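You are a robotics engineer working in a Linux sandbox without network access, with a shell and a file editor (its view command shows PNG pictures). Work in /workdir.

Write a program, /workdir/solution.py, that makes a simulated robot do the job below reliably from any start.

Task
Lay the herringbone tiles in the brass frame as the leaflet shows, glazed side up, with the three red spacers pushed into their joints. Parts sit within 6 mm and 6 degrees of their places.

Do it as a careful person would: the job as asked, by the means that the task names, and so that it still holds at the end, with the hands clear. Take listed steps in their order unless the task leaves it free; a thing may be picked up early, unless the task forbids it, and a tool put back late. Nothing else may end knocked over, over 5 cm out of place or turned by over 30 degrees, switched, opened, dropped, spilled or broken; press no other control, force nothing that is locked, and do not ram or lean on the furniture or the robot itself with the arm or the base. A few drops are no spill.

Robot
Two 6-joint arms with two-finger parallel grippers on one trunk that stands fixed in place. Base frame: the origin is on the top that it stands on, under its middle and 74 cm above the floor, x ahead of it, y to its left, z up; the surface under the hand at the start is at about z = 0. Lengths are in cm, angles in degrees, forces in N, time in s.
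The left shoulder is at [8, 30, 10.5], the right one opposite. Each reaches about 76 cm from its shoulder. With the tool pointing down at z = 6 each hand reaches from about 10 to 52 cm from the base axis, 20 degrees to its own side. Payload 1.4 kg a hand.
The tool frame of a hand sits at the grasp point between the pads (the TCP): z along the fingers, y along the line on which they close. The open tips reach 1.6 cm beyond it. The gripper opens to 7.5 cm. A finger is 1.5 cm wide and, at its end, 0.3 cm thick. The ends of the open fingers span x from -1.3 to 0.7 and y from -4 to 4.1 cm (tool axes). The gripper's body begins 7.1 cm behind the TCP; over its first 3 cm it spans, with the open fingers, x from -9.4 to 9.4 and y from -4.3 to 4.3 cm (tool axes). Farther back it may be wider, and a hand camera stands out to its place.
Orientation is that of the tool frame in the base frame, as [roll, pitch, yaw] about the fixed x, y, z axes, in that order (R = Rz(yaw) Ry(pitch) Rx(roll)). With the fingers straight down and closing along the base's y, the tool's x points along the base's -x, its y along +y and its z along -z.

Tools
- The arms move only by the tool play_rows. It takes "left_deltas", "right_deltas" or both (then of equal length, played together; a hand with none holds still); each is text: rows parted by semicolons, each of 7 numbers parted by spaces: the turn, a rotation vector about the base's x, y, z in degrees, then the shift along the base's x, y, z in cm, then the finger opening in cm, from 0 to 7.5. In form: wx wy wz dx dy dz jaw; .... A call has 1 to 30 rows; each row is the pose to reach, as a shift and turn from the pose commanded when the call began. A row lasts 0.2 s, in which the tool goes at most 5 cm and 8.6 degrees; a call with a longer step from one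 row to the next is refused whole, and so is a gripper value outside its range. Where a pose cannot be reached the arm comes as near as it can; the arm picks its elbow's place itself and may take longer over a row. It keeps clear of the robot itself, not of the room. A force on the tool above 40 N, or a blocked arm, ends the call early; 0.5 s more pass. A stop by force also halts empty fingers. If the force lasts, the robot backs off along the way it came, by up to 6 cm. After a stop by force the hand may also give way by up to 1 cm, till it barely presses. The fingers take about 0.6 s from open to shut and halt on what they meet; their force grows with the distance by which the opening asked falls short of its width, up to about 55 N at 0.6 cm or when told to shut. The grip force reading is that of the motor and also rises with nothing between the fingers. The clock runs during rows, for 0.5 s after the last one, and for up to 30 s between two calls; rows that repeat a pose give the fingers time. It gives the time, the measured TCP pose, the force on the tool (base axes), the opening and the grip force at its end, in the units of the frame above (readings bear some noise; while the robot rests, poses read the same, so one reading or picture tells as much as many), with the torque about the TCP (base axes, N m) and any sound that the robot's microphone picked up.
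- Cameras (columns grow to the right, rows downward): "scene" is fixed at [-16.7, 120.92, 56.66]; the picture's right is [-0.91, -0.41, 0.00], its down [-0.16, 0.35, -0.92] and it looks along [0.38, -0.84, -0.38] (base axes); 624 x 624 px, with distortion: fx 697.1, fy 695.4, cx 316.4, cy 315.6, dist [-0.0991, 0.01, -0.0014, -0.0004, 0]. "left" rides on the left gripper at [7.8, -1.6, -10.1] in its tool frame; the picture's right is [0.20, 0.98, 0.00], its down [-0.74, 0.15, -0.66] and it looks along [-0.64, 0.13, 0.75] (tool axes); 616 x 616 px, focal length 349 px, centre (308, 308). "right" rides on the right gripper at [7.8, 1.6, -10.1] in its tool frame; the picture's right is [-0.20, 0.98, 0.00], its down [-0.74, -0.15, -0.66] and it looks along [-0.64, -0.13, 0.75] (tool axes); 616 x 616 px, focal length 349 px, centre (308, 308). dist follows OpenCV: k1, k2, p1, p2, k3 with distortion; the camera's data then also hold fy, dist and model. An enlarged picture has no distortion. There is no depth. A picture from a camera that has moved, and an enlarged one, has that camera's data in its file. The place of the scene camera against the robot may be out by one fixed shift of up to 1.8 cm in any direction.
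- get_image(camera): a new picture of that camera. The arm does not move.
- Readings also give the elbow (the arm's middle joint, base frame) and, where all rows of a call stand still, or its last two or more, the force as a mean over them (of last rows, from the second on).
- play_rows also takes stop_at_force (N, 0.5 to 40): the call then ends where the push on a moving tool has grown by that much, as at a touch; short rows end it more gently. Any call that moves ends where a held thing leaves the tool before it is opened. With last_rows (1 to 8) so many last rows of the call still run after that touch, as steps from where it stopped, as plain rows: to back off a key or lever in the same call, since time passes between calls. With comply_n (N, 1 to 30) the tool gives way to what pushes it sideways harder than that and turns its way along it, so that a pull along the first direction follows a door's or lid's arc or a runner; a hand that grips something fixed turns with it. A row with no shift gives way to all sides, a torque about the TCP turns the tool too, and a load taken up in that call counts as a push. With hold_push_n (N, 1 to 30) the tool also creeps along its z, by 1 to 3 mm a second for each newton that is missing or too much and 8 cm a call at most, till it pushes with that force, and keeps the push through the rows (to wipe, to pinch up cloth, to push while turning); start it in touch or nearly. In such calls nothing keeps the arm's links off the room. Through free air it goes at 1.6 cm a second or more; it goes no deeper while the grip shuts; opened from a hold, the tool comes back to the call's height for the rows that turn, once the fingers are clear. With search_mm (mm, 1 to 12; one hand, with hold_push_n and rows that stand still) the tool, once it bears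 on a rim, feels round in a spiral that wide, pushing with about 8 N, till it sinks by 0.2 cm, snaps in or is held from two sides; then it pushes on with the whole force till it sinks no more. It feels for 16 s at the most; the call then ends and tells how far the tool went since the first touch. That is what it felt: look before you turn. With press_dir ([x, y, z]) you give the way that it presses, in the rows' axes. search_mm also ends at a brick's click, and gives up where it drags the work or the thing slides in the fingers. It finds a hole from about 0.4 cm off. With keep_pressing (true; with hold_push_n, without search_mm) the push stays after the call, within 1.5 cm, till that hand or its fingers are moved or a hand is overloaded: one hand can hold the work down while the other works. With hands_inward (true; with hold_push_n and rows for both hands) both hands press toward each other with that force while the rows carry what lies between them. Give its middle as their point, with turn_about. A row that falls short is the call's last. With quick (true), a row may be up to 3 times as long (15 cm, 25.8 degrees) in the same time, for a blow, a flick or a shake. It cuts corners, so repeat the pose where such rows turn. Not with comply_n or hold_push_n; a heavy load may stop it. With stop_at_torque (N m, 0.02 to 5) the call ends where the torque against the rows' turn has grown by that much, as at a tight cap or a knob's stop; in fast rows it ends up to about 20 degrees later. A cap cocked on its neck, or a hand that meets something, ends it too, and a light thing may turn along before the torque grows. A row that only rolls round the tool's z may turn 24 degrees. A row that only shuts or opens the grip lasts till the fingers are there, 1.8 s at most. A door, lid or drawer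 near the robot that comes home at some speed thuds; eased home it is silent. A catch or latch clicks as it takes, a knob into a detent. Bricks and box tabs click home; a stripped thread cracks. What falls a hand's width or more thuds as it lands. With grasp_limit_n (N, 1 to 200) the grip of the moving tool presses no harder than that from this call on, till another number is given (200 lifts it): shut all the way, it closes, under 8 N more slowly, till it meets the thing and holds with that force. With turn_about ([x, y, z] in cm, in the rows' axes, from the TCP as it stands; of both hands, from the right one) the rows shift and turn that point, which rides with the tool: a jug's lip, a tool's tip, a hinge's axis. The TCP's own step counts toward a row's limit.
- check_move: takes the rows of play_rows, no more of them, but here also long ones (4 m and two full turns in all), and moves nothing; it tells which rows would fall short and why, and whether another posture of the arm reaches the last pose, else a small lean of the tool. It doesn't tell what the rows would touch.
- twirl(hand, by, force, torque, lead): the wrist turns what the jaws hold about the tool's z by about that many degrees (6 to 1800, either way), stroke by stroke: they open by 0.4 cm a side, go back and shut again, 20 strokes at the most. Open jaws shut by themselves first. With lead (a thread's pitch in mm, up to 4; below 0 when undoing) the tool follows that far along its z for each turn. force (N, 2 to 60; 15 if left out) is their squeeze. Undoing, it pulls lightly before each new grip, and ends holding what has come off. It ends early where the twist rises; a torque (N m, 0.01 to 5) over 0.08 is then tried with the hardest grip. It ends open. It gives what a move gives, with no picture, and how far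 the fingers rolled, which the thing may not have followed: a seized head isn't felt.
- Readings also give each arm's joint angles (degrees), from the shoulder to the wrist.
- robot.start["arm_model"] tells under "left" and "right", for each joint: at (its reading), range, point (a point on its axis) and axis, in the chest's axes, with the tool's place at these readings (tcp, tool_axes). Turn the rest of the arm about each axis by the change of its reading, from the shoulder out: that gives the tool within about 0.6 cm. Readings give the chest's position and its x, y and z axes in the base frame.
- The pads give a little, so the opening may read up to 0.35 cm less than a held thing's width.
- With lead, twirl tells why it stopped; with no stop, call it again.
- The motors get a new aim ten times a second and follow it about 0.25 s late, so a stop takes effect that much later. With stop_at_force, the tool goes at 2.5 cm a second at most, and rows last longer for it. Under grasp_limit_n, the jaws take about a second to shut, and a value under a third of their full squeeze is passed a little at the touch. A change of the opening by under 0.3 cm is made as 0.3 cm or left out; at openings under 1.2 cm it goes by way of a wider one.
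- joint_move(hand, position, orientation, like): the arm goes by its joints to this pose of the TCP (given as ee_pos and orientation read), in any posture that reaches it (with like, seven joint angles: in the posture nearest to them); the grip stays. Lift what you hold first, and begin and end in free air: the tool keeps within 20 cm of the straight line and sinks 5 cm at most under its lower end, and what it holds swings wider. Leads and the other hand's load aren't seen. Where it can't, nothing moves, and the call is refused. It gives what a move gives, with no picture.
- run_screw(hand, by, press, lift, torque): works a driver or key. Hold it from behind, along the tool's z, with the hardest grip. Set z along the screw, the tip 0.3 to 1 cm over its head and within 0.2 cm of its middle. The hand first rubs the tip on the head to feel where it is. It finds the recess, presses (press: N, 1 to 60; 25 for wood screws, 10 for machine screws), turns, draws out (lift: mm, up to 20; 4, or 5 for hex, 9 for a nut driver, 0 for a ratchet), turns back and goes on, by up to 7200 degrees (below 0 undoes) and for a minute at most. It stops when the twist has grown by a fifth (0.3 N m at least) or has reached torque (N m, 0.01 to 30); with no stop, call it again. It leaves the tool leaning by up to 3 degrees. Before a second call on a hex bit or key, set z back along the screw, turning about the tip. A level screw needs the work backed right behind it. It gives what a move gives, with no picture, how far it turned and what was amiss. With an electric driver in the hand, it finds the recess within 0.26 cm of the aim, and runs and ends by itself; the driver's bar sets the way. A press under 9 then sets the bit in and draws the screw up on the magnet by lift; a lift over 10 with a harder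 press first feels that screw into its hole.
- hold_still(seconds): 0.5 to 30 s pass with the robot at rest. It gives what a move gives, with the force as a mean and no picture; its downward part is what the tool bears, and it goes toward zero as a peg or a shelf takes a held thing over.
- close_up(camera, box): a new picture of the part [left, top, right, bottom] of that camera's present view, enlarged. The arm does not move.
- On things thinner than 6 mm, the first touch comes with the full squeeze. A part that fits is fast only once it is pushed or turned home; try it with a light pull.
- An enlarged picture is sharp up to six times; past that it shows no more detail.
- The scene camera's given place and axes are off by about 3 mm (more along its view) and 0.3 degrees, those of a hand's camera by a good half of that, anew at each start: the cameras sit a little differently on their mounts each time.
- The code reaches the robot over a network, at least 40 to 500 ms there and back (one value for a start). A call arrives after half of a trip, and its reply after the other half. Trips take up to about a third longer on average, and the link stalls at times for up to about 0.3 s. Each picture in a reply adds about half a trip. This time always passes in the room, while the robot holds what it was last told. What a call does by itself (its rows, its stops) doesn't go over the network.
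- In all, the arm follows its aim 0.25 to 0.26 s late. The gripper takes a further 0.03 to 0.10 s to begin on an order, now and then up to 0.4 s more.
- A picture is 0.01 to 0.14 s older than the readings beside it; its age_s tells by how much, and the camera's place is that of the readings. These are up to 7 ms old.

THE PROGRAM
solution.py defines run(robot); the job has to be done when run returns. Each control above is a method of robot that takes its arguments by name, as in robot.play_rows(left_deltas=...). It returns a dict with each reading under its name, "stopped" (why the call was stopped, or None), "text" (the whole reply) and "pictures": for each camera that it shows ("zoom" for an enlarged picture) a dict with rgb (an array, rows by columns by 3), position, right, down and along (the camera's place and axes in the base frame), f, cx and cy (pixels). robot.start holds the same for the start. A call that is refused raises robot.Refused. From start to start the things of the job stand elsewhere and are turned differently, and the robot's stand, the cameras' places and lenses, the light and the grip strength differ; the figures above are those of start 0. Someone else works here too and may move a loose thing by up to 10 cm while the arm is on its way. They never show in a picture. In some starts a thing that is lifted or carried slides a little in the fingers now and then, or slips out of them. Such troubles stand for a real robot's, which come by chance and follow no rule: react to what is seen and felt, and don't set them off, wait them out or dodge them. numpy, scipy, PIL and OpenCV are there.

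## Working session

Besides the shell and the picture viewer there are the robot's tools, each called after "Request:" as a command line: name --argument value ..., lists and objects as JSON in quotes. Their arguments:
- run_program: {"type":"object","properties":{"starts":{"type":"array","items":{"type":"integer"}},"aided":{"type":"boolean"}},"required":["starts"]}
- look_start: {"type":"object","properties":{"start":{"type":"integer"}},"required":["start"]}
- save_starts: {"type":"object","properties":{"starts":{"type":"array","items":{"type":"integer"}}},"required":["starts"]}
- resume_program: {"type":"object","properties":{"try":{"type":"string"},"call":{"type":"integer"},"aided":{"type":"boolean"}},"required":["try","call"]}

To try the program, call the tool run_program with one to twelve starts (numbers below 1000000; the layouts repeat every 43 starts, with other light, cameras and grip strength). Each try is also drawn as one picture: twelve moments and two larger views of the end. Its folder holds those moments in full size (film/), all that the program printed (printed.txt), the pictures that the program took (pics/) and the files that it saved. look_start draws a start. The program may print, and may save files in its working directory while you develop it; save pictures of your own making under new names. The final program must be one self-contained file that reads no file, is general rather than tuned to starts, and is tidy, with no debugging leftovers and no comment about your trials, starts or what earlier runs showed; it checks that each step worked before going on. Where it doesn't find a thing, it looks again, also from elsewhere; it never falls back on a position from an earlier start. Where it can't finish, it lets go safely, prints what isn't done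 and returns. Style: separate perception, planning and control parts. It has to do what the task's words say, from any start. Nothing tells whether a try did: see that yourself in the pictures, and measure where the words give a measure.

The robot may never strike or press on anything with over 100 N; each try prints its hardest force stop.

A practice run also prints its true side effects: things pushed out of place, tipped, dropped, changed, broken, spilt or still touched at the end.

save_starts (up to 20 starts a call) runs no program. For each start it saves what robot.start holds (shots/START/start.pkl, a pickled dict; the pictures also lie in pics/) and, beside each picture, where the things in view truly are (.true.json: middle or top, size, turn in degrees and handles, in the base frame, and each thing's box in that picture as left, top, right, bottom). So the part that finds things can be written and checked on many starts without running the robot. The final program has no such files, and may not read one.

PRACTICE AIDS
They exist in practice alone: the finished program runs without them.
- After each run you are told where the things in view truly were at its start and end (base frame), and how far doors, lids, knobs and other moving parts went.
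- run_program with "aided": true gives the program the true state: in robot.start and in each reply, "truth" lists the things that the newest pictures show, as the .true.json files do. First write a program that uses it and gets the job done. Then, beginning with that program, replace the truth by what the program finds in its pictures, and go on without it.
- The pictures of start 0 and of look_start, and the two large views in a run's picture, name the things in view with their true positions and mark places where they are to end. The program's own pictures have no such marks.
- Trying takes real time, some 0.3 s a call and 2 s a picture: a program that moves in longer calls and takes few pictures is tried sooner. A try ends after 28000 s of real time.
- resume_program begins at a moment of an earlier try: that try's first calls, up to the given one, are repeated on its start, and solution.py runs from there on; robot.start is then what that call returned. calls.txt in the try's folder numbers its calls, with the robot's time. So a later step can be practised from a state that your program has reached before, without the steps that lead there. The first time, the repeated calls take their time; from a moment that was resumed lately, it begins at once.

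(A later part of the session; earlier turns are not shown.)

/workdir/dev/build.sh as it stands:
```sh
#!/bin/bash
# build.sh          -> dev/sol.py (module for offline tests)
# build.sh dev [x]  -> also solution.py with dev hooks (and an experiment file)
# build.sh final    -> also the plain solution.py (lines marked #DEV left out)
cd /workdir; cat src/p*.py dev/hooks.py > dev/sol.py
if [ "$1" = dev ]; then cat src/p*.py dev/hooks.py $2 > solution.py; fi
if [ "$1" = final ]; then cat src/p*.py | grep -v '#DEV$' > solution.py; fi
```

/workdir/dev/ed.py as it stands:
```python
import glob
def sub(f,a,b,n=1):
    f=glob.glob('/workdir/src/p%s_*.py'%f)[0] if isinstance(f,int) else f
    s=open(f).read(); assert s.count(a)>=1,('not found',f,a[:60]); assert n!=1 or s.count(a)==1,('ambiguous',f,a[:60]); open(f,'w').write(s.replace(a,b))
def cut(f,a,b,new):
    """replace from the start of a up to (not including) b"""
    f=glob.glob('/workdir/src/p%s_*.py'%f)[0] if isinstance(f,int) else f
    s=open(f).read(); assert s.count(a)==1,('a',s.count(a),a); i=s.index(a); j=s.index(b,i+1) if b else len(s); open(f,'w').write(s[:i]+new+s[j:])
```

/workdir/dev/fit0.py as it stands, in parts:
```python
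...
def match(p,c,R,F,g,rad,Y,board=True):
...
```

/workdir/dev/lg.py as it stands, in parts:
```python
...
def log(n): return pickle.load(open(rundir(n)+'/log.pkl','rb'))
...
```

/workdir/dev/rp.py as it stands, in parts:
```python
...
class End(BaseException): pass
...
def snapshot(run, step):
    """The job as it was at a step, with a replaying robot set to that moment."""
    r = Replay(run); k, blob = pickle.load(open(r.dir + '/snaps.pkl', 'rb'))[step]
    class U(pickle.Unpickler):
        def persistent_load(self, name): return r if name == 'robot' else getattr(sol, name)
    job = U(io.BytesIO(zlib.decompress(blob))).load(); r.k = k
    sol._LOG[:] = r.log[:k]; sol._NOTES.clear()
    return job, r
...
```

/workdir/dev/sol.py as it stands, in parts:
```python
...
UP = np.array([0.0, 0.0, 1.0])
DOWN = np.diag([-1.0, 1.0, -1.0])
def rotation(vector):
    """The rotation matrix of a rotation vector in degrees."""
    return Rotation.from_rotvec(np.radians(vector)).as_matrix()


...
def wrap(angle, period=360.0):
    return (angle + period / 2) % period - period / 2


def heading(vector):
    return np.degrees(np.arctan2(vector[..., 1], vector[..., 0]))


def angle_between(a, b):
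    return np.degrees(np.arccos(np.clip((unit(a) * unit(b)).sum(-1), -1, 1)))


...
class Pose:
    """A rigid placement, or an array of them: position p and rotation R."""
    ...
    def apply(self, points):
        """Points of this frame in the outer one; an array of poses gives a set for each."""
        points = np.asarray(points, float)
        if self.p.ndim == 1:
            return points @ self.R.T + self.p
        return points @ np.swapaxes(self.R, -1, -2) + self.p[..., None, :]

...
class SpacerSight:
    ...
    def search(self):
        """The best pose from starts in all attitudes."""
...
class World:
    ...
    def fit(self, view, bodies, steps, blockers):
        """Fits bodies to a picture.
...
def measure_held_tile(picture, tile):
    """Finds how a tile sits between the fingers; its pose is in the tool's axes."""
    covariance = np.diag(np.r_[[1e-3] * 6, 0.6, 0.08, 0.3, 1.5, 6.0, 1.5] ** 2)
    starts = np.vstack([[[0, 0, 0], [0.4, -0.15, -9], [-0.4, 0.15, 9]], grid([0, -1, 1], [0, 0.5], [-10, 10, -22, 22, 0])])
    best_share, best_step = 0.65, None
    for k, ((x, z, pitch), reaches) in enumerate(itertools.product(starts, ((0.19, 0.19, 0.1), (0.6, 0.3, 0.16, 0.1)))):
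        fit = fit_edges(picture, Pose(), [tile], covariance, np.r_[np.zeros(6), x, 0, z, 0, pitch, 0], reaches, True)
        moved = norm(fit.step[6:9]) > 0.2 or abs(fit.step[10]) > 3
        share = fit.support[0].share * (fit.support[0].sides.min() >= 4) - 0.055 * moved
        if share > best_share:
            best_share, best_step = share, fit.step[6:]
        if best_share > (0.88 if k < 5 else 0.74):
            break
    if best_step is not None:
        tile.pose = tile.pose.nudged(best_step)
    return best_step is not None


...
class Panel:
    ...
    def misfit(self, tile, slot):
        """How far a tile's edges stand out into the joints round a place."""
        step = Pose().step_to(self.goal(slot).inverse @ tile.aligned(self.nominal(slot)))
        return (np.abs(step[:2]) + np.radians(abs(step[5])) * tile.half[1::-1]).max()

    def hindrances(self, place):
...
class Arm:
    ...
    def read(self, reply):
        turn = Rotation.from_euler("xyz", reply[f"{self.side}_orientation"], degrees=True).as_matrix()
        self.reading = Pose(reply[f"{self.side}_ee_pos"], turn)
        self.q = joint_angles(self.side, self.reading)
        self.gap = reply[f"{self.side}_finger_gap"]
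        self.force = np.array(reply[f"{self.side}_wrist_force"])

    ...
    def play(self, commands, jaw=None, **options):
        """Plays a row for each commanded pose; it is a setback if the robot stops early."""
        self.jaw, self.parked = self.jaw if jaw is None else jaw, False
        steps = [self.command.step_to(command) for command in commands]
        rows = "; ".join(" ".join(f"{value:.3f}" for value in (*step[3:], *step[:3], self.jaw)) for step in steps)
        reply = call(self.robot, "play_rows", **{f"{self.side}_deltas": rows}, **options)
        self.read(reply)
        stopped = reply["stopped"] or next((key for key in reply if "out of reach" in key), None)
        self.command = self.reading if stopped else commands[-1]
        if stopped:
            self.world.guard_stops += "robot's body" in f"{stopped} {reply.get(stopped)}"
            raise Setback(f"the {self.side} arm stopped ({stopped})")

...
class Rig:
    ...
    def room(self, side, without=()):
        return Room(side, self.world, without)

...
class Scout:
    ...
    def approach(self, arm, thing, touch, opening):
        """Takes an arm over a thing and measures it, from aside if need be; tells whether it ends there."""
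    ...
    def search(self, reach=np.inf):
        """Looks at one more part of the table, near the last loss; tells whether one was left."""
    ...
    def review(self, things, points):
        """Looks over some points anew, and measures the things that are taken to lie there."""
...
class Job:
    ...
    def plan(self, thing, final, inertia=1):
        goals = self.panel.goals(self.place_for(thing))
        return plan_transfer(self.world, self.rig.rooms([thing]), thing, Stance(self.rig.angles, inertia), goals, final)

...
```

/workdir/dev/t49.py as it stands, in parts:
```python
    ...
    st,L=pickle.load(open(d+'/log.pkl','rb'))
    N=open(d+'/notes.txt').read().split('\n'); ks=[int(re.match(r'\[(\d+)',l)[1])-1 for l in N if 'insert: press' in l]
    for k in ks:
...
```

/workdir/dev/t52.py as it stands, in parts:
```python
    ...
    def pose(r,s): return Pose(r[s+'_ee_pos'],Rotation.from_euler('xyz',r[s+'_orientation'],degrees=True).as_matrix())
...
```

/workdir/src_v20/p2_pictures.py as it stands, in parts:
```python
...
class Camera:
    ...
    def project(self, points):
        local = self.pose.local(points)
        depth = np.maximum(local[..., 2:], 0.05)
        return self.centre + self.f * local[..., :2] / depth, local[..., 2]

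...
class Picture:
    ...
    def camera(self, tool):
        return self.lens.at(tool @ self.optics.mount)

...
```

View /workdir/dev/m.png

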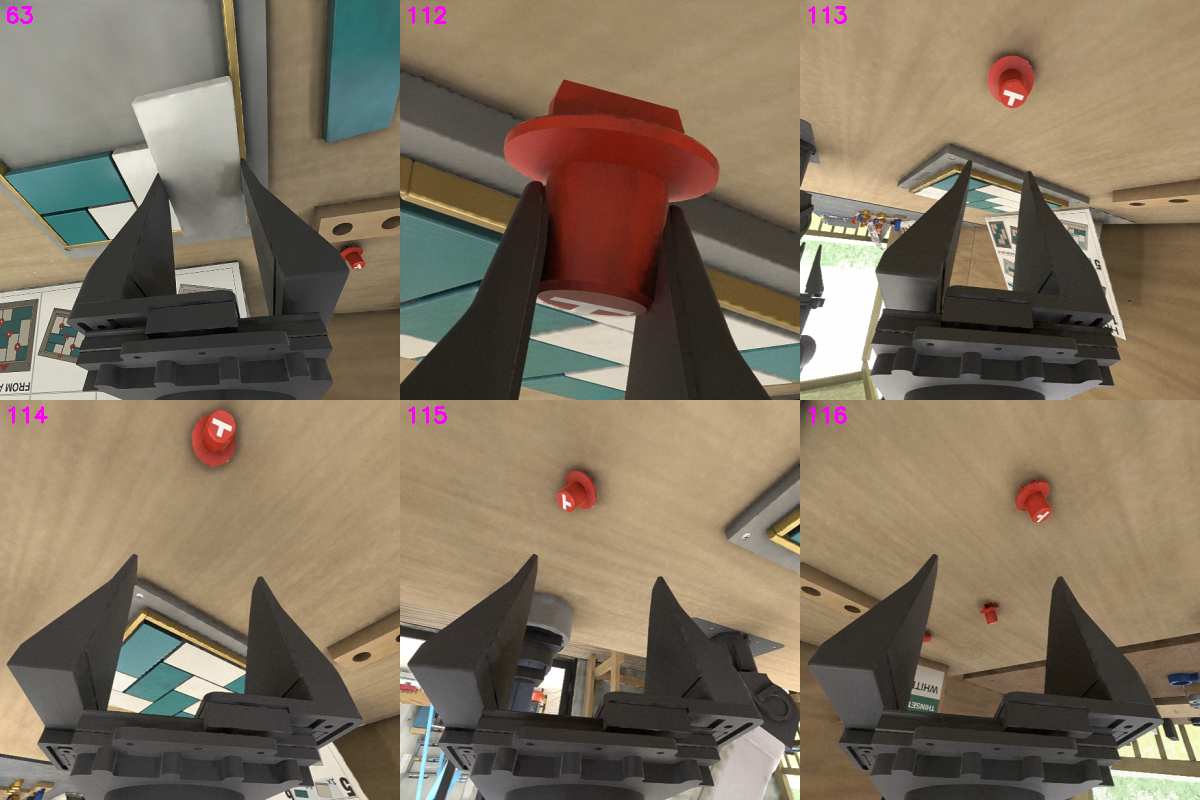

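```bash
cd /workdir/dev; sed -n '/^def resting_choices/,/^def plan_transfer/p' ../src/p7_transfers.py; cat > t66.py <<'E'
import re,glob,os
from lg import *
from sol import *
rows=[]
for d in sorted(glob.glob('/workdir/runs/0[12]*_start*')):
    if not os.path.exists(d+'/notes.txt') or int(d.split('/')[-1][:3])<14: continue
    N=open(d+'/notes.txt').read().split('\n'); st,L=log(d); held=None; plan=None
    for n in N:
        if ' plan spacer' in n: plan=n; held=None
        if ' held True' in n: held=n
        m=re.match(r'\[(\d+) p\d+\] STAGED spacer \[(.*?)\] ([\d.]+)',n)
        if m and held and plan:
            k0=int(re.match(r'\[(\d+)',held)[1]); k1=int(m[1]); rv=np.array(re.findall(r'\[(.*?)\]',held)[2].split(),float)
            Rh=rotation(rv)@DOWN.T
            pm=re.search(r'\] (\d+) (left|right) (\S+) (\S+)',plan[plan.index('plan'):]); side=pm[2]
            k=next(k for k in range(k0,k1) if L[k][0]=='play_rows' and float(L[k][1][side+'_deltas'].split()[-1])>0)
            R=Rotation.from_euler('xyz',L[k-1][2][side+'_orientation'],degrees=True).as_matrix()
            S=R@Rh; tilt=angle_between(S[:,2],UP); 
            out=S[:,2]*[1,1,0]; stem=wrap(heading(S.T@-UP),360)
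            if float(pm[1])>60 or tilt>45: rows.append((round(float(tilt)),d[-11:],pm[1],pm[3],pm[4],round(float(stem)),m[3]))
for r in sorted(rows): print(*r)
E
python t66.py
```

```text
def resting_choices(thing, hold):
    """The leans of the tool at which a held thing can be set down, with a cost for each.

    A spacer that is let go at under about 50 degrees rights itself; else it has to be laid down.
    It must not be left standing on its knob, which can't be taken then.
    """
    if isinstance(thing, Tile):
        return [(np.clip(hold.lean, -22, 43), 0.0)]
    if hold.opening == ROUGH_OPENING:
        return [(lean, abs(hold.lean - lean) / 100) for lean in {np.clip(hold.lean, -24, 38), -24, 0, 38}
                if Pose(R=hand_turn(0.0, lean) @ hold.grasp.R.T).tilt < 136]
    leans = np.clip(hold.lean, [-26, -15, 0, 0], [38, 30, 20, 8])
    choices = {lean: abs(hold.lean - lean) / 18 for lean in leans if abs(hold.lean - lean) < 53}
    lying = hold.lean - np.sign(hold.lean) * 108
    return list(choices.items()) + [(lying, 6.0)] * bool(-26 < lying < 42)


def toppled(spacer, pose):
    """The pose in which a spacer comes to rest when it is let go on the table."""
    points, down = spacer.hull - Spacer.MIDDLE, unit(-pose.R[2] - [0.05, 0, 0])
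    for _ in range(200):
        lowest = points[np.argmax(points @ down)]
        down = unit(down - 0.01 * unit(lowest - (lowest @ down) * down))
    down = pose.R @ down
    return set_down(spacer, pose.p * [1, 1, 0], rotation(unit(np.cross(down, -UP)) * angle_between(down, -UP)) @ pose.R)


def onward_cost(rooms, thing, pose, goals):
    """What it will take to bring a thing to its goal, once it is let go at a pose."""
    holds = find_holds(rooms, thing, pose if isinstance(thing, Tile) else toppled(thing, pose))
    direct = direct_transfer(rooms, thing, holds, goals)
    return min(direct.cost if direct else np.inf, 14 + min([hold.cost for hold in holds], default=16))


def staging_options(world, rooms, thing, holds, goals):
    """Holds and poses for setting a thing down on the table, each with a first guess of its cost."""
    spots, space = free_spots(world, thing)
    reach = {side: norm(spots[:, :2] - shoulder(side)[:2]) for side in SIGN}
    stretch = {side: norm(goals[0].p[:2] - shoulder(side)[:2]) for side in SIGN}
    onward = np.min([np.maximum(np.abs(reach[side] - 31) - 7, 0) ** 2 / 30 + np.maximum(stretch[side] - 44, 0) ** 2 / 25
                     for side in SIGN], 0)
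    onward = onward + np.maximum((7.5 if isinstance(thing, Tile) and thing.long else 6.0) - space, 0) * 0.6
    options = []
    for side, room in rooms.items() if len(spots) else []:
        kinds = {}
        for hold in sorted((hold for hold in holds if hold.side == side), key=lambda hold: -hold.cost):
            kinds[hold.lean, hold.opening == ROUGH_OPENING] = hold
        near = np.argsort(onward + np.maximum(reach[side] - 44, 0) / 4 + np.maximum(24 - reach[side], 0) / 4)[:120]
        k, turn = grid(near, np.arange(-90, 91, 30)).T
        k = k.astype(int)
        yaw = heading(spots[k] - shoulder(side)) + turn
        for hold in kinds.values():
            for lean, extra in resting_choices(thing, hold):
                poses = set_down(thing, spots[k], hand_turn(yaw, lean) @ hold.grasp.R.T)
                cost = hold.cost + extra + onward[k] + strain(room, poses @ hold.grasp) + np.abs(turn) / 200
                best = [i for each in np.unique(turn) for i in np.argsort(np.where(turn == each, cost, np.inf))[:25]]
                options += [(cost[i], hold, poses[i]) for i in best if np.isfinite(cost[i])]
    return sorted(options, key=lambda option: option[0])


def staged_transfer(world, rooms, thing, holds, goals):
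    """The best way to set a thing down where it can be taken up better, or None."""
    tile, tried = isinstance(thing, Tile), []
    best = Transfer(None, None, False, np.inf)
    for cost, hold, pose in staging_options(world, rooms, thing, holds, goals)[:1500]:
        if len(tried) > 11 or cost + 6 > best.cost:
            break
        room, opening = rooms[hold.side], TILE_OPENINGS[0] if tile else max(hold.opening, SPACER_OPENINGS[0])
        if (any(norm(pose.p - old.p) < 9 and np.abs(pose.R - old.R).max() < 0.35 for old in tried)
                or footprint_room(room, thing, pose) < (1.2 if tile else 1.8)
                or room.column_clearance(pose @ hold.grasp, opening) < 0):
            continue
        tried.append(pose)
        cost += 4 + onward_cost(rooms, thing, pose, goals)
        best = min(best, Transfer(hold, pose, False, cost), key=lambda transfer: transfer.cost)
    return best if tried else None


def set_down(thing, spots, turns):
    """Poses of a thing that just touch the table at some spots."""
    lowest = Pose(R=turns).apply(thing.hull)[..., 2].min(-1)
    return Pose(spots + UP * (0.05 - lowest)[..., None], turns)


def plan_transfer(world, rooms, thing, stance, goals, final=True):
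37 020_start20 108 78 3.4 -130 32.02
38 /016_start3 109 -70 3.4 -38 45.59
38 019_start36 109 -70 3.4 -47 44.52
38 025_start12 108 78 3.4 -43 40.89
39 025_start13 108 78 3.4 13 107.89
42 020_start12 110 -70 3.4 -89 53.21
43 019_start36 109 -70 3.4 171 31.65
43 025_start13 108 -70 3.4 7 108.07
43 025_start13 108 78 3.4 54 105.6
46 /019_start7 1 42 3.4 -113 30.94
47 020_start10 108 90 3.4 16 40.24
54 025_start13 108 90 3.4 1 40.32
64 /018_start9 32 30 3.4 -109 31.79
68 /016_start8 4 30 3.4 -50 31.77
107 020_start12 108 104 2.6 -3 108.11
109 025_start12 107 0.0 4.6 -15 107.31
109 025_start13 109 37.0 4.6 42 108.71
113 019_start36 108 43.0 4.6 3 106.62
176 018_start10 179 0.0 4.6 -180 178.97
176 018_start10 179 0.0 4.6 -179 179.14
176 018_start10 179 0.0 4.6 -179 179.16
176 018_start10 179 0.0 4.6 -177 179.1
176 018_start10 179 0.0 4.6 -176 179.16
176 018_start10 179 0.0 4.6 -174 179.17
176 018_start10 179 0.0 4.6 -172 179.06
176 018_start10 179 0.0 4.6 -169 179.17
176 018_start10 179 0.0 4.6 -164 179.17
176 018_start10 179 0.0 4.6 -157 179.06
176 018_start10 179 0.0 4.6 -157 179.13
176 018_start10 179 0.0 4.6 -156 179.16
176 018_start10 179 0.0 4.6 -155 179.05
176 018_start10 179 0.0 4.6 -155 179.14
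176 018_start10 179 0.0 4.6 -152 179.12
176 018_start10 179 0.0 4.6 -147 179.26
176 018_start10 179 0.0 4.6 -146 179.19
176 018_start10 179 0.0 4.6 -143 179.18
176 018_start10 179 0.0 4.6 -143 179.22
176 018_start10 179 0.0 4.6 -142 179.03
176 018_start10 179 0.0 4.6 -142 179.17
176 018_start10 179 0.0 4.6 -137 179.16
176 018_start10 179 0.0 4.6 -136 179.14
176 018_start10 179 0.0 4.6 -133 179.01
176 018_start10 179 0.0 4.6 -133 179.13
176 018_start10 179 0.0 4.6 -131 179.15
176 018_start10 179 0.0 4.6 -128 179.14
176 018_start10 179 0.0 4.6 -120 179.11
176 018_start10 179 0.0 4.6 -117 179.12
176 018_start10 179 0.0 4.6 -111 179.13
176 018_start10 179 0.0 4.6 -110 179.12
176 018_start10 179 0.0 4.6 -103 179.07
176 018_start10 179 0.0 4.6 -100 179.09
176 018_start10 179 0.0 4.6 -99 179.15
176 018_start10 179 0.0 4.6 -96 179.21
176 018_start10 179 0.0 4.6 -90 179.13
176 018_start10 179 0.0 4.6 -86 179.07
176 018_start10 179 0.0 4.6 -86 179.21
176 018_start10 179 0.0 4.6 -83 179.18
176 018_start10 179 0.0 4.6 -81 179.11
176 018_start10 179 0.0 4.6 -78 179.15
176 018_start10 179 0.0 4.6 -73 179.07
176 018_start10 179 0.0 4.6 -72 179.08
176 018_start10 179 0.0 4.6 -69 179.12
176 018_start10 179 0.0 4.6 -67 179.14
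176 018_start10 179 0.0 4.6 -65 179.05
176 018_start10 179 0.0 4.6 -65 179.12
176 018_start10 179 0.0 4.6 -63 179.1
176 018_start10 179 0.0 4.6 -63 179.12
176 018_start10 179 0.0 4.6 -60 179.03
176 018_start10 179 0.0 4.6 -60 179.15
176 018_start10 179 0.0 4.6 -58 179.1
176 018_start10 179 0.0 4.6 -58 179.13
176 018_start10 179 0.0 4.6 -57 179.05
176 018_start10 179 0.0 4.6 -56 179.0
176 018_start10 179 0.0 4.6 -54 179.04
176 018_start10 179 0.0 4.6 -52 179.11
176 018_start10 179 0.0 4.6 -51 179.13
176 018_start10 179 0.0 4.6 -46 179.14
176 018_start10 179 0.0 4.6 -46 179.19
176 018_start10 179 0.0 4.6 -45 179.13
176 018_start10 179 0.0 4.6 -44 179.26
176 018_start10 179 0.0 4.6 -43 179.16
176 018_start10 179 0.0 4.6 -38 179.15
176 018_start10 179 0.0 4.6 -37 179.16
176 018_start10 179 0.0 4.6 -20 179.17
176 018_start10 179 0.0 4.6 -15 179.18
176 018_start10 179 0.0 4.6 -14 179.07
176 018_start10 179 0.0 4.6 -14 179.12
176 018_start10 179 0.0 4.6 -13 179.06
176 018_start10 179 0.0 4.6 -13 179.2
176 018_start10 179 0.0 4.6 -12 179.1
176 018_start10 179 0.0 4.6 -11 179.13
176 018_start10 179 0.0 4.6 -11 179.22
176 018_start10 179 0.0 4.6 -9 179.13
176 018_start10 179 0.0 4.6 -8 179.1
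176 018_start10 179 0.0 4.6 -8 179.2
176 018_start10 179 0.0 4.6 -7 179.1
176 018_start10 179 0.0 4.6 -7 179.11
176 018_start10 179 0.0 4.6 -7 179.12
176 018_start10 179 0.0 4.6 -7 179.17
176 018_start10 179 0.0 4.6 -6 179.09
176 018_start10 179 0.0 4.6 -6 179.17
176 018_start10 179 0.0 4.6 -6 179.18
176 018_start10 179 0.0 4.6 -6 179.21
176 018_start10 179 0.0 4.6 -5 179.03
176 018_start10 179 0.0 4.6 -5 179.08
176 018_start10 179 0.0 4.6 -5 179.18
176 018_start10 179 0.0 4.6 -4 179.05
176 018_start10 179 0.0 4.6 -4 179.21
176 018_start10 179 0.0 4.6 -3 179.1
176 018_start10 179 0.0 4.6 -3 179.14
176 018_start10 179 0.0 4.6 -2 179.09
176 018_start10 179 0.0 4.6 -1 179.1
176 018_start10 179 0.0 4.6 0 179.02
176 018_start10 179 0.0 4.6 0 179.16
176 018_start10 179 0.0 4.6 0 179.18
176 018_start10 179 0.0 4.6 1 179.1
176 018_start10 179 0.0 4.6 1 179.21
176 018_start10 179 0.0 4.6 1 179.23
176 018_start10 179 0.0 4.6 3 179.12
176 018_start10 179 0.0 4.6 3 179.27
176 018_start10 179 0.0 4.6 11 179.11
176 018_start10 179 0.0 4.6 22 179.18
176 018_start10 179 0.0 4.6 22 179.21
176 018_start10 179 0.0 4.6 23 179.13
176 018_start10 179 0.0 4.6 23 179.16
176 018_start10 179 0.0 4.6 23 179.17
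176 018_start10 179 0.0 4.6 24 179.2
176 018_start10 179 0.0 4.6 28 179.08
176 018_start10 179 0.0 4.6 28 179.08
176 018_start10 179 0.0 4.6 28 179.09
176 018_start10 179 0.0 4.6 28 179.11
176 018_start10 179 0.0 4.6 28 179.18
176 018_start10 179 0.0 4.6 32 179.06
176 018_start10 179 0.0 4.6 32 179.07
176 018_start10 179 0.0 4.6 35 179.14
176 018_start10 179 0.0 4.6 35 179.14
176 018_start10 179 0.0 4.6 38 179.09
176 018_start10 179 0.0 4.6 38 179.14
176 018_start10 179 0.0 4.6 39 179.19
176 018_start10 179 0.0 4.6 41 179.14
176 018_start10 179 0.0 4.6 42 179.09
176 018_start10 179 0.0 4.6 42 179.13
176 018_start10 179 0.0 4.6 42 179.15
176 018_start10 179 0.0 4.6 42 179.2
176 018_start10 179 0.0 4.6 43 179.05
176 018_start10 179 0.0 4.6 43 179.17
176 018_start10 179 0.0 4.6 44 179.15
176 018_start10 179 0.0 4.6 45 179.08
176 018_start10 179 0.0 4.6 46 179.1
176 018_start10 179 0.0 4.6 46 179.11
176 018_start10 179 0.0 4.6 49 179.1
176 018_start10 179 0.0 4.6 49 179.22
176 018_start10 179 0.0 4.6 57 179.15
176 018_start10 179 0.0 4.6 60 179.18
176 018_start10 179 0.0 4.6 62 179.09
176 018_start10 179 0.0 4.6 62 179.1
176 018_start10 179 0.0 4.6 63 179.02
176 018_start10 179 0.0 4.6 63 179.13
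176 018_start10 179 0.0 4.6 64 179.17
176 018_start10 179 0.0 4.6 65 179.07
176 018_start10 179 0.0 4.6 65 179.24
176 018_start10 179 0.0 4.6 66 179.11
176 018_start10 179 0.0 4.6 68 179.07
176 018_start10 179 0.0 4.6 77 179.0
176 018_start10 179 0.0 4.6 80 179.02
176 018_start10 179 0.0 4.6 82 178.97
176 018_start10 179 0.0 4.6 83 179.14
176 018_start10 179 0.0 4.6 84 179.04
176 018_start10 179 0.0 4.6 94 179.1
176 018_start10 179 0.0 4.6 94 179.12
176 018_start10 179 0.0 4.6 98 179.1
176 018_start10 179 0.0 4.6 98 179.14
176 018_start10 179 0.0 4.6 99 179.21
176 018_start10 179 0.0 4.6 102 179.23
176 018_start10 179 0.0 4.6 107 179.21
176 018_start10 179 0.0 4.6 110 178.99
176 018_start10 179 0.0 4.6 110 179.19
176 018_start10 179 0.0 4.6 111 179.07
176 018_start10 179 0.0 4.6 113 179.13
176 018_start10 179 0.0 4.6 115 178.94
176 018_start10 179 0.0 4.6 115 179.12
176 018_start10 179 0.0 4.6 117 179.0
176 018_start10 179 0.0 4.6 117 179.03
176 018_start10 179 0.0 4.6 117 179.07
176 018_start10 179 0.0 4.6 117 179.18
176 018_start10 179 0.0 4.6 118 179.01
176 018_start10 179 0.0 4.6 119 179.15
176 018_start10 179 0.0 4.6 121 179.11
176 018_start10 179 0.0 4.6 121 179.18
176 018_start10 179 0.0 4.6 121 179.23
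176 018_start10 179 0.0 4.6 122 179.01
176 018_start10 179 0.0 4.6 122 179.06
176 018_start10 179 0.0 4.6 123 179.08
176 018_start10 179 0.0 4.6 123 179.15
176 018_start10 179 0.0 4.6 123 179.18
176 018_start10 179 0.0 4.6 125 179.11
176 018_start10 179 0.0 4.6 125 179.14
176 018_start10 179 0.0 4.6 128 179.12
176 018_start10 179 0.0 4.6 129 179.19
176 018_start10 179 0.0 4.6 129 179.21
176 018_start10 179 0.0 4.6 130 179.08
176 018_start10 179 0.0 4.6 130 179.09
176 018_start10 179 0.0 4.6 131 179.03
176 018_start10 179 0.0 4.6 131 179.1
176 018_start10 179 0.0 4.6 131 179.18
176 018_start10 179 0.0 4.6 131 179.19
176 018_start10 179 0.0 4.6 134 179.28
176 018_start10 179 0.0 4.6 135 179.11
176 018_start10 179 0.0 4.6 137 179.17
176 018_start10 179 0.0 4.6 142 179.11
176 018_start10 179 0.0 4.6 143 179.09
176 018_start10 179 0.0 4.6 146 179.07
176 018_start10 179 0.0 4.6 146 179.1
176 018_start10 179 0.0 4.6 147 179.07
176 018_start10 179 0.0 4.6 149 179.05
176 018_start10 179 0.0 4.6 149 179.13
176 018_start10 179 0.0 4.6 150 179.06
176 018_start10 179 0.0 4.6 151 179.11
176 018_start10 179 0.0 4.6 155 179.24
176 018_start10 179 0.0 4.6 159 179.05
176 018_start10 179 0.0 4.6 159 179.13
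176 018_start10 179 0.0 4.6 159 179.16
176 018_start10 179 0.0 4.6 160 179.13
176 018_start10 179 0.0 4.6 162 179.02
176 018_start10 179 0.0 4.6 162 179.09
176 018_start10 179 0.0 4.6 167 179.11
176 018_start10 179 0.0 4.6 167 179.13
176 018_start10 179 0.0 4.6 168 179.04
176 018_start10 179 0.0 4.6 168 179.08
176 018_start10 179 0.0 4.6 169 179.03
176 018_start10 179 0.0 4.6 170 179.17
176 018_start10 179 0.0 4.6 171 179.12
176 018_start10 179 0.0 4.6 172 179.18
176 018_start10 179 0.0 4.6 174 179.13
176 018_start10 179 0.0 4.6 175 179.08
176 018_start10 179 0.0 4.6 175 179.11
176 018_start10 179 0.0 4.6 176 179.1
176 018_start10 179 0.0 4.6 176 179.21
176 018_start10 179 0.0 4.6 177 179.01
176 018_start10 179 0.0 4.6 177 179.06
176 018_start10 179 0.0 4.6 178 179.09
176 018_start10 179 0.0 4.6 178 179.11
176 018_start10 179 0.0 4.6 180 179.06
176 018_start10 179 0.0 4.6 180 179.08
176 018_start10 179 0.0 4.6 180 179.18
177 018_start10 179 0.0 4.6 -176 178.96
177 018_start10 179 0.0 4.6 -176 179.1
177 018_start10 179 0.0 4.6 -173 179.11
177 018_start10 179 0.0 4.6 -170 179.11
177 018_start10 179 0.0 4.6 -153 179.03
177 018_start10 179 0.0 4.6 -153 179.23
177 018_start10 179 0.0 4.6 -152 179.1
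177 018_start10 179 0.0 4.6 -149 179.11
177 018_start10 179 0.0 4.6 -141 179.12
177 018_start10 179 0.0 4.6 -138 179.13
177 018_start10 179 0.0 4.6 -138 179.18
177 018_start10 179 0.0 4.6 -137 179.2
177 018_start10 179 0.0 4.6 -135 179.09
177 018_start10 179 0.0 4.6 -133 179.09
177 018_start10 179 0.0 4.6 -128 179.1
177 018_start10 179 0.0 4.6 -128 179.17
177 018_start10 179 0.0 4.6 -124 179.11
177 018_start10 179 0.0 4.6 -106 179.1
177 018_start10 179 0.0 4.6 -97 179.05
177 018_start10 179 0.0 4.6 -74 179.09
177 018_start10 179 0.0 4.6 -69 179.09
177 018_start10 179 0.0 4.6 -66 179.19
177 018_start10 179 0.0 4.6 -62 179.11
177 018_start10 179 0.0 4.6 -55 179.17
177 018_start10 179 0.0 4.6 -54 179.2
177 018_start10 179 0.0 4.6 -50 179.17
177 018_start10 179 0.0 4.6 49 179.22
177 018_start10 179 0.0 4.6 51 179.13
177 018_start10 179 0.0 4.6 68 179.1
177 018_start10 179 0.0 4.6 72 179.1
177 018_start10 179 0.0 4.6 73 179.08
177 018_start10 179 0.0 4.6 92 178.96
177 018_start10 179 0.0 4.6 98 179.13
177 018_start10 179 0.0 4.6 105 179.16
177 018_start10 179 0.0 4.6 109 179.13
177 018_start10 179 0.0 4.6 134 179.13
177 018_start10 179 0.0 4.6 142 179.12
177 018_start10 179 0.0 4.6 152 179.04
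177 018_start10 179 0.0 4.6 153 179.09
177 018_start10 179 0.0 4.6 158 179.02
177 018_start10 179 0.0 4.6 160 179.23
```

```bash
cd /workdir/dev; rm t66.py; cat > t67.py <<'E'
import sys
from rp import *
np.set_printoptions(precision=2,suppress=True,linewidth=200)
run,st,step=map(int,sys.argv[1:4])
job,r=snapshot((run,st),step)
of=sol.fit_edges; om=sol.measure_held_tile
def mh(p,t):
    n=[0]
    def fe(*a,**k):
        f=of(*a,**k)
        if n[0]<8: print('  ',a[4][6:],round(f.support[0].share,2),f.support[0].sides,f.step[6:])
        n[0]+=1; return f
    sol.fit_edges=fe; ok=om(p,t); sol.fit_edges=of; print(ok)
    im=np.ascontiguousarray(p.raw[:,:,:3].astype(np.uint8)); px=p.camera(Pose()).project(t.pose.apply(np.array([[1,1,0],[1,-1,0],[-1,-1,0],[-1,1,0]])*t.half))[0]
    cv2.polylines(im,[np.round(px*8).astype(np.int32)],True,(255,0,0),1,cv2.LINE_AA,3); cv2.imwrite('m.png',cv2.resize(im[80:420,150:450,::-1],None,fx=2,fy=2))
    raise End('x')
sol.measure_held_tile=mh
try: job.step()
except End as e: print(e)
E
OMP_NUM_THREADS=1 python t67.py 25 13 6; sed -n '/^def fit_edges/,/^def rest_pose/p' ../src/p2_pictures.py | head -90
```

```text
   [0. 0. 0. 0. 0. 0.] 0.8 [12 18  3 18] [-0.03 -0.   -0.03 -0.14  0.45 -0.2 ]
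   [0. 0. 0. 0. 0. 0.] 0.78 [12 18  3 17] [-0.03  0.   -0.03 -0.15  0.4  -0.24]
   [ 0.4   0.   -0.15  0.   -9.    0.  ] 0.81 [12 19  3 18] [-0.03 -0.   -0.03 -0.08  0.45 -0.15]
   [ 0.4   0.   -0.15  0.   -9.    0.  ] 0.69 [ 0 17 12 15] [-1.07  0.01 -0.05 -0.17  0.55 -0.23]
   [-0.4   0.    0.15  0.    9.    0.  ] 0.67 [11 19  3 18] [-0.3  -0.    0.06  1.02  1.66 -0.02]
   [-0.4   0.    0.15  0.    9.    0.  ] 0.78 [12 18  3 17] [-0.03  0.   -0.03 -0.14  0.4  -0.24]
   [  0.   0.   0.   0. -10.   0.] 0.61 [ 0 17 12 17] [-1.16 -0.01 -0.   -0.25  0.83 -0.11]
   [  0.   0.   0.   0. -10.   0.] 0.69 [ 0 17 12 15] [-1.05  0.02 -0.07 -0.08  0.6  -0.17]
False
x
def fit_edges(picture, tool, bodies, covariance, start, reaches, usable, blockers=()):
    """Fits the tool's pose and the bodies' poses to the picture's edges.

    The result is a step of six values for the tool and for each body, weighed against the
    covariance of their present poses, and tells how well each body's edges were found.
    """
    prior = np.linalg.inv(covariance)
    step = np.array(start, float)
    usable = (usable & ~grow(picture.colours["red"], 3)).astype(np.uint8)

    def placed():
        steps = step.reshape(-1, 6)
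        return tool.nudged(steps[0]), [body.pose.nudged(s) for body, s in zip(bodies, steps[1:])]

    for reach in reaches:
        hand, poses = placed()
        boxes = [body.boxes(pose, 0.04) for body, pose in zip(bodies, poses)]
        matches = [match_edges(picture, picture.camera(hand), body, pose, reach,
                               [*blockers, *itertools.chain(*boxes[:k], *boxes[k + 1:])], usable)
                   for k, (body, pose) in enumerate(zip(bodies, poses))]
        for softness in (1.0, 0.5, 0.25, 0.12):
            hand, poses = placed()
            information, pull, support = prior.copy(), -prior @ step, []
            for k, (body, pose, match) in enumerate(zip(bodies, poses, matches)):
                errors, points, slopes = edge_errors(picture.camera(hand), pose, match)
                rows = np.zeros((len(errors), len(step)))
                rows[:, :6] = -motion_slopes(points, slopes, hand.p)
                rows[:, 6 * k + 6:6 * k + 12] = motion_slopes(points, slopes, pose.p)
                slack = match.slack * norm(slopes)
                tolerance = 0.6 + slack + softness * reach * norm(slopes)
                weights = match.found / (1 + (errors / tolerance) ** 2) ** 2 / (body.NOISE ** 2 + 4 * slack ** 2)
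                information += rows.T @ (rows * weights[:, None])
                pull -= rows.T @ (weights * errors)
                good = match.found & (np.abs(errors) < 1.2 + slack)
                support.append(Support(len(good), good.sum() / max(len(good), 1),
                                       np.bincount(match.side[good], minlength=4)))
            step += np.linalg.solve(information, pull)
    return Fit(step, np.linalg.inv(information), support)


def colour_share(picture, camera, tile, pose, colour, blockers):
    """How much of a tile's face is in view, and how much of that has a colour."""
    points = pose.apply(tile.face())
    pixels, depth = camera.project(points)
    seen = (depth > 2) & (sample((picture.clear & ~picture.colours["red"]).astype(np.uint8), pixels, 0) > 0)
    for box in blockers:
        seen &= ~box.hides(camera.pose.p, points)
    if not seen.any():
        return 0.0, 0.0
    return seen.mean(), sample(picture.colours[colour].astype(np.uint8), pixels[seen], 0).mean()


def rest_pose(tile, pose, supports):
```

View /workdir/dev/m.png

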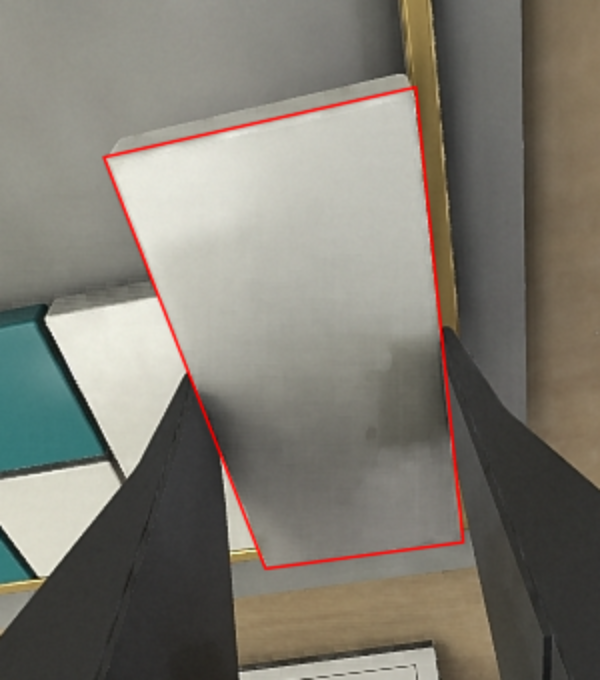

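```bash
cd /workdir/dev; cat > e5.py <<'E'
from ed import *
sub(5,'''        share = fit.support[0].share * (fit.support[0].sides.min() >= 4) - 0.055 * moved
''','''        faint_sides = (fit.support[0].sides < 4).sum()
        share = fit.support[0].share * (faint_sides + moved < 2) - 0.055 * moved - 0.09 * faint_sides
''')
sub(7,'''        """How far a tile's edges stand out into the joints round a place."""
''','''        """How far a tile's edges stand out into the joints round a place; a turn counts even where there is room."""
''')
sub(7,'''        return (np.abs(step[:2]) + np.radians(abs(step[5])) * tile.half[1::-1]).max()
''','''        return max(*(np.abs(step[:2]) + np.radians(abs(step[5])) * tile.half[1::-1]), 0.075 * abs(step[5]))
''')
E
python e5.py; ./build.sh; OMP_NUM_THREADS=1 python t67.py 25 13 6 | tail -2; ./build.sh dev
```

```text
True
x
```

Request:
run_program --starts '[19,21,22,23,24,25]' --aided true

```text
start 19: the program ran to its end; ended at 1270 s after 1111 calls; force stops 0; side effects: none; picture: runs/026_start19/film.png
truly, at the start (base frame, cm): long teal tile middle [42.0, 27.4, 0.6], turned 101.0 degrees; long teal tile middle [6.1, 13.2, 0.6], turned -25.0 degrees; long teal tile middle [27.7, 44.8, 0.6], turned 156.0 degrees; square teal tile middle [58.8, 27.7, 0.6], turned 115.0 degrees; square teal tile middle [43.0, 43.5, 0.6], turned 32.0 degrees; long white tile middle [14.0, -7.9, 0.6], turned 63.0 degrees; long white tile middle [33.1, -23.5, 0.6], turned -152.0 degrees; long white tile middle [19.8, -36.1, 0.6], turned 34.0 degrees; square white tile middle [41.3, -10.8, 0.6], turned -93.0 degrees; square white tile middle [23.8, -14.4, 0.6], turned 161.0 degrees; red tile spacer middle [33.3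, 19.2, 1.4], turned -79.0 degrees; red tile spacer middle [41.0, 30.6, 2.5], turned 160.0 degrees; red tile spacer middle [32.9, -3.7, 2.7], turned 174.0 degrees; leaflet middle [59.1, -6.7, 13.3], turned -91.0 degrees; thinset carton middle [67.0, 51.0, 7.0], turned -82.0 degrees
truly, at the end (base frame, cm): long teal tile middle [27.4, 10.1, 1.8], turned 90.0 degrees; long teal tile middle [32.5, 5.0, 1.8], turned -90.0 degrees; long teal tile middle [37.6, 0.0, 1.8], turned 89.0 degrees; square teal tile middle [42.6, -2.8, 1.8], turned 90.0 degrees; square teal tile middle [42.7, 12.8, 1.8], turned -1.0 degrees; long white tile middle [40.2, 7.8, 1.8], turned 179.0 degrees; long white tile middle [35.0, 12.7, 1.8], turned -179.0 degrees; long white tile middle [30.0, -2.8, 1.8], turned 1.0 degrees; square white tile middle [27.4, 2.4, 1.8], turned 179.0 degrees; square white tile middle [42.6, 2.3, 1.8], turned 90.0 degrees; red tile spacer middle [35.1, 5.4, 3.0], turned -91.0 degrees; red tile spacer middle [29.9, -0.2, 3.0], turned 0.0 degrees; red tile spacer middle [40.1, 10.3, 3.0], turned -1.0 degrees
Done: the ten tiles are laid and the three spacers are in their joints.
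calls 1111 pictures 353 cpu 140 setbacks 0 nudges 13

start 21: the program ran to its end; ended at 1168 s after 890 calls; force stops 0; side effects: none; picture: runs/026_start21/film.png
truly, at the start (base frame, cm): long teal tile middle [22.7, 16.6, 0.6], turned -109.0 degrees; long teal tile middle [30.2, 33.5, 0.6], turned 177.0 degrees; long teal tile middle [58.4, 4.6, 0.6], turned -64.0 degrees; square teal tile middle [53.9, 27.3, 0.6], turned 26.0 degrees; square teal tile middle [34.3, 22.1, 0.6], turned -64.0 degrees; long white tile middle [27.8, -39.5, 0.6], turned -156.0 degrees; long white tile middle [30.6, -57.1, 0.6], turned -125.0 degrees; long white tile middle [44.2, -40.5, 0.6], turned 36.0 degrees; square white tile middle [46.7, -50.6, 0.6], turned 73.0 degrees; square white tile middle [17.0, -48.1, 0.6], turned 73.0 degrees; red tile spacer middle [36.4, 11.5, 1.4], turned 75.0 degrees; red tile spacer middle [58.0, 14.5, 1.2], turned -42.0 degrees; red tile spacer middle [48.6, -30.4, 1.2], turned 29.0 degrees; leaflet middle [62.3, -27.3, 13.3], turned -89.0 degrees; thinset carton middle [67.0, 31.0, 7.0], turned -82.0 degrees
truly, at the end (base frame, cm): long teal tile middle [37.7, -20.3, 1.8], turned -91.0 degrees; long teal tile middle [32.5, -15.0, 1.8], turned 91.0 degrees; long teal tile middle [27.4, -9.9, 1.8], turned -90.0 degrees; square teal tile middle [42.5, -22.8, 1.8], turned 90.0 degrees; square teal tile middle [42.8, -7.3, 1.8], turned 91.0 degrees; long white tile middle [35.1, -7.3, 1.8], turned -180.0 degrees; long white tile middle [30.0, -22.7, 1.8], turned -180.0 degrees; long white tile middle [40.3, -12.5, 1.8], turned 1.0 degrees; square white tile middle [42.7, -17.5, 1.8], turned 90.0 degrees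; square white tile middle [27.5, -17.6, 1.8], turned -180.0 degrees; red tile spacer middle [35.2, -15.1, 3.0], turned -92.0 degrees; red tile spacer middle [30.1, -20.1, 3.0], turned 0.0 degrees; red tile spacer middle [40.3, -9.9, 3.0], turned 1.0 degrees; toe kick clip middle [5.1, 70.0, 1.2], turned -90.0 degrees
Done: the ten tiles are laid and the three spacers are in their joints.
calls 890 pictures 220 cpu 105 setbacks 1 nudges 3

start 22: the program ran to its end; ended at 1039 s after 750 calls; force stops 0; side effects: none; picture: runs/026_start22/film.png
truly, at the start (base frame, cm): long teal tile middle [37.8, 2.3, 0.6], turned 153.0 degrees; long teal tile middle [17.3, -2.4, 0.6], turned 3.0 degrees; long teal tile middle [16.1, 17.7, 0.6], turned 74.0 degrees; square teal tile middle [59.6, -2.4, 0.6], turned -132.0 degrees; square teal tile middle [41.0, 11.1, 0.6], turned -178.0 degrees; long white tile middle [9.3, -48.5, 0.6], turned -120.0 degrees; long white tile middle [28.3, -55.9, 0.6], turned 14.0 degrees; long white tile middle [18.6, -65.8, 0.6], turned -10.0 degrees; square white tile middle [45.4, -44.0, 0.6], turned 131.0 degrees; square white tile middle [42.2, -57.8, 0.6], turned -168.0 degrees; red tile spacer middle [37.5, 21.0, 1.4], turned 119.0 degrees; red tile spacer middle [52.5, 7.6, 1.4], turned -54.0 degrees; red tile spacer middle [34.5, -25.8, 2.7], turned 128.0 degrees; leaflet middle [64.1, -30.1, 13.3], turned -88.0 degrees; thinset carton middle [67.0, 21.0, 7.0], turned -82.0 degrees
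truly, at the end (base frame, cm): long teal tile middle [32.5, -25.1, 1.8], turned 90.0 degrees; long teal tile middle [37.6, -30.1, 1.8], turned 90.0 degrees; long teal tile middle [27.4, -20.0, 1.8], turned 90.0 degrees; square teal tile middle [42.5, -32.7, 1.8], turned 180.0 degrees; square teal tile middle [42.6, -17.3, 1.8], turned -90.0 degrees; long white tile middle [30.0, -32.8, 1.8], turned 0.0 degrees; long white tile middle [40.2, -22.5, 1.8], turned 0.0 degrees; long white tile middle [35.0, -17.5, 1.8], turned 1.0 degrees; square white tile middle [42.5, -27.4, 1.8], turned 180.0 degrees; square white tile middle [27.4, -27.7, 1.8], turned -180.0 degrees; red tile spacer middle [30.0, -30.2, 3.0], turned 0.0 degrees; red tile spacer middle [35.1, -25.0, 3.0], turned -90.0 degrees; red tile spacer middle [40.1, -20.0, 3.0], turned 1.0 degrees; toe kick clip middle [5.1, 60.0, 1.2], turned -90.0 degrees
Done: the ten tiles are laid and the three spacers are in their joints.
calls 750 pictures 193 cpu 85 setbacks 1 nudges 1

start 23: the program ran to its end; ended at 983 s after 879 calls; force stops 0; side effects: none; picture: runs/026_start23/film.png
truly, at the start (base frame, cm): long teal tile middle [13.8, 10.0, 0.6], turned 52.0 degrees; long teal tile middle [38.5, 38.2, 0.6], turned -93.0 degrees; long teal tile middle [20.7, 38.7, 0.6], turned -141.0 degrees; square teal tile middle [57.1, 23.4, 0.6], turned 179.0 degrees; square teal tile middle [40.1, 18.3, 0.6], turned -117.0 degrees; long white tile middle [52.5, -47.8, 0.6], turned -7.0 degrees; long white tile middle [24.1, -26.6, 0.6], turned 172.0 degrees; long white tile middle [35.2, -47.6, 0.6], turned -112.0 degrees; square white tile middle [17.9, -34.7, 0.6], turned -171.0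 degrees; square white tile middle [48.5, -24.9, 0.6], turned -88.0 degrees; red tile spacer middle [39.7, -10.3, 2.7], turned 29.0 degrees; red tile spacer middle [24.5, 30.3, 1.4], turned 107.0 degrees; red tile spacer middle [42.7, -2.5, 2.7], turned -50.0 degrees; thinset carton middle [67.0, 41.0, 7.0], turned -82.0 degrees; leaflet middle [64.4, -11.1, 13.3], turned -89.0 degrees
truly, at the end (base frame, cm): long teal tile middle [37.6, -10.2, 1.8], turned 90.0 degrees; long teal tile middle [32.5, -5.0, 1.8], turned 89.0 degrees; long teal tile middle [27.4, 0.2, 1.8], turned 90.0 degrees; square teal tile middle [42.8, 2.5, 1.8], turned 179.0 degrees; square teal tile middle [42.6, -12.7, 1.8], turned -178.0 degrees; long white tile middle [30.0, -12.6, 1.8], turned 0.0 degrees; long white tile middle [35.0, 2.6, 1.8], turned -180.0 degrees; long white tile middle [40.2, -2.5, 1.8], turned 179.0 degrees; square white tile middle [27.4, -7.5, 1.8], turned -91.0 degrees; square white tile middle [42.7, -7.6, 1.8], turned -90.0 degrees; red tile spacer middle [35.1, -5.0, 3.0], turned -91.0 degrees; red tile spacer middle [29.9, -10.1, 3.0], turned -1.0 degrees; red tile spacer middle [40.1, 0.0, 3.0], turned -1.0 degrees; toe kick clip middle [14.6, 79.9, 1.2], turned -84.0 degrees; toe kick clip middle [5.1, 80.0, 1.2], turned -90.0 degrees
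Done: the ten tiles are laid and the three spacers are in their joints.
calls 879 pictures 240 cpu 98 setbacks 1 nudges 9

start 24: the program ran to its end; ended at 1206 s after 793 calls; force stops 0; side effects: none; picture: runs/026_start24/film.png
truly, at the start (base frame, cm): long teal tile middle [32.4, -7.4, 0.6], turned 29.0 degrees; long teal tile middle [12.2, -0.3, 0.6], turned 17.0 degrees; long teal tile middle [18.1, 19.9, 0.6], turned -138.0 degrees; square teal tile middle [38.6, 4.1, 0.6], turned 6.0 degrees; square teal tile middle [34.8, 15.3, 0.6], turned 175.0 degrees; long white tile middle [36.2, -51.1, 0.6], turned -73.0 degrees; long white tile middle [4.3, -60.4, 0.6], turned 108.0 degrees; long white tile middle [24.2, -65.7, 0.6], turned -159.0 degrees; square white tile middle [18.3, -26.9, 0.6], turned -96.0 degrees; square white tile middle [25.5, -44.0, 0.6], turned 121.0 degrees; red tile spacer middle [51.2, -22.8, 1.2], turned -143.0 degrees; red tile spacer middle [32.3, 2.9, 1.4], turned -115.0 degrees; red tile spacer middle [37.7, -31.1, 2.7], turned -162.0 degrees; leaflet middle [63.3, -32.0, 13.3], turned -90.0 degrees; thinset carton middle [67.0, 21.0, 7.0], turned -82.0 degrees; toe kick clip middle [14.6, 59.9, 1.2], turned -84.0 degrees
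truly, at the end (base frame, cm): long teal tile middle [32.4, -25.0, 1.8], turned 90.0 degrees; long teal tile middle [37.6, -30.2, 1.8], turned 90.0 degrees; long teal tile middle [27.4, -20.0, 1.8], turned -91.0 degrees; square teal tile middle [42.8, -17.3, 1.8], turned -1.0 degrees; square teal tile middle [42.5, -32.7, 1.8], turned 89.0 degrees; long white tile middle [40.1, -22.5, 1.8], turned 0.0 degrees; long white tile middle [30.0, -32.7, 1.8], turned -180.0 degrees; long white tile middle [35.1, -17.4, 1.8], turned 0.0 degrees; square white tile middle [27.4, -27.5, 1.8], turned -2.0 degrees; square white tile middle [42.6, -27.6, 1.8], turned 90.0 degrees; red tile spacer middle [29.9, -30.1, 3.0], turned 0.0 degrees; red tile spacer middle [35.1, -25.1, 3.0], turned -90.0 degrees; red tile spacer middle [40.2, -20.0, 3.0], turned 1.0 degrees
Done: the ten tiles are laid and the three spacers are in their joints.
calls 793 pictures 208 cpu 109 setbacks 5 nudges 1

start 25: the program ran to its end; ended at 1034 s after 881 calls; force stops 0; side effects: none; picture: runs/026_start25/film.png
truly, at the start (base frame, cm): long teal tile middle [33.0, 3.4, 0.6], turned -60.0 degrees; long teal tile middle [21.8, 31.3, 0.6], turned -8.0 degrees; long teal tile middle [16.2, 18.5, 0.6], turned -38.0 degrees; square teal tile middle [45.5, 29.3, 0.6], turned 167.0 degrees; square teal tile middle [36.3, 14.8, 0.6], turned -155.0 degrees; long white tile middle [16.7, -28.9, 0.6], turned 111.0 degrees; long white tile middle [17.3, -47.8, 0.6], turned -16.0 degrees; long white tile middle [41.1, -59.2, 0.6], turned -59.0 degrees; square white tile middle [18.4, -60.7, 0.6], turned 135.0 degrees; square white tile middle [45.6, -35.4, 0.6], turned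 99.0 degrees; red tile spacer middle [39.0, 27.3, 1.4], turned 53.0 degrees; red tile spacer middle [58.6, 8.1, 1.2], turned 74.0 degrees; red tile spacer middle [39.4, -0.5, 1.2], turned -95.0 degrees; leaflet middle [61.4, -24.1, 13.3], turned -93.0 degrees; thinset carton middle [67.0, 31.0, 7.0], turned -82.0 degrees
truly, at the end (base frame, cm): long teal tile middle [27.5, -10.0, 1.8], turned -89.0 degrees; long teal tile middle [32.4, -15.0, 1.8], turned -90.0 degrees; long teal tile middle [37.5, -20.1, 1.8], turned -90.0 degrees; square teal tile middle [42.6, -22.6, 1.8], turned 91.0 degrees; square teal tile middle [42.8, -7.3, 1.8], turned 180.0 degrees; long white tile middle [29.9, -22.7, 1.8], turned 180.0 degrees; long white tile middle [40.1, -12.4, 1.8], turned 1.0 degrees; long white tile middle [35.1, -7.4, 1.8], turned 0.0 degrees; square white tile middle [27.3, -17.6, 1.8], turned 179.0 degrees; square white tile middle [42.6, -17.5, 1.8], turned 88.0 degrees; red tile spacer middle [34.9, -15.0, 3.0], turned -91.0 degrees; red tile spacer middle [40.2, -9.9, 3.0], turned 1.0 degrees; red tile spacer middle [29.8, -20.2, 3.0], turned 0.0 degrees; toe kick clip middle [5.1, 70.0, 1.2], turned -90.0 degrees
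Done: the ten tiles are laid and the three spacers are in their joints.
calls 881 pictures 228 cpu 113 setbacks 0 nudges 1
```

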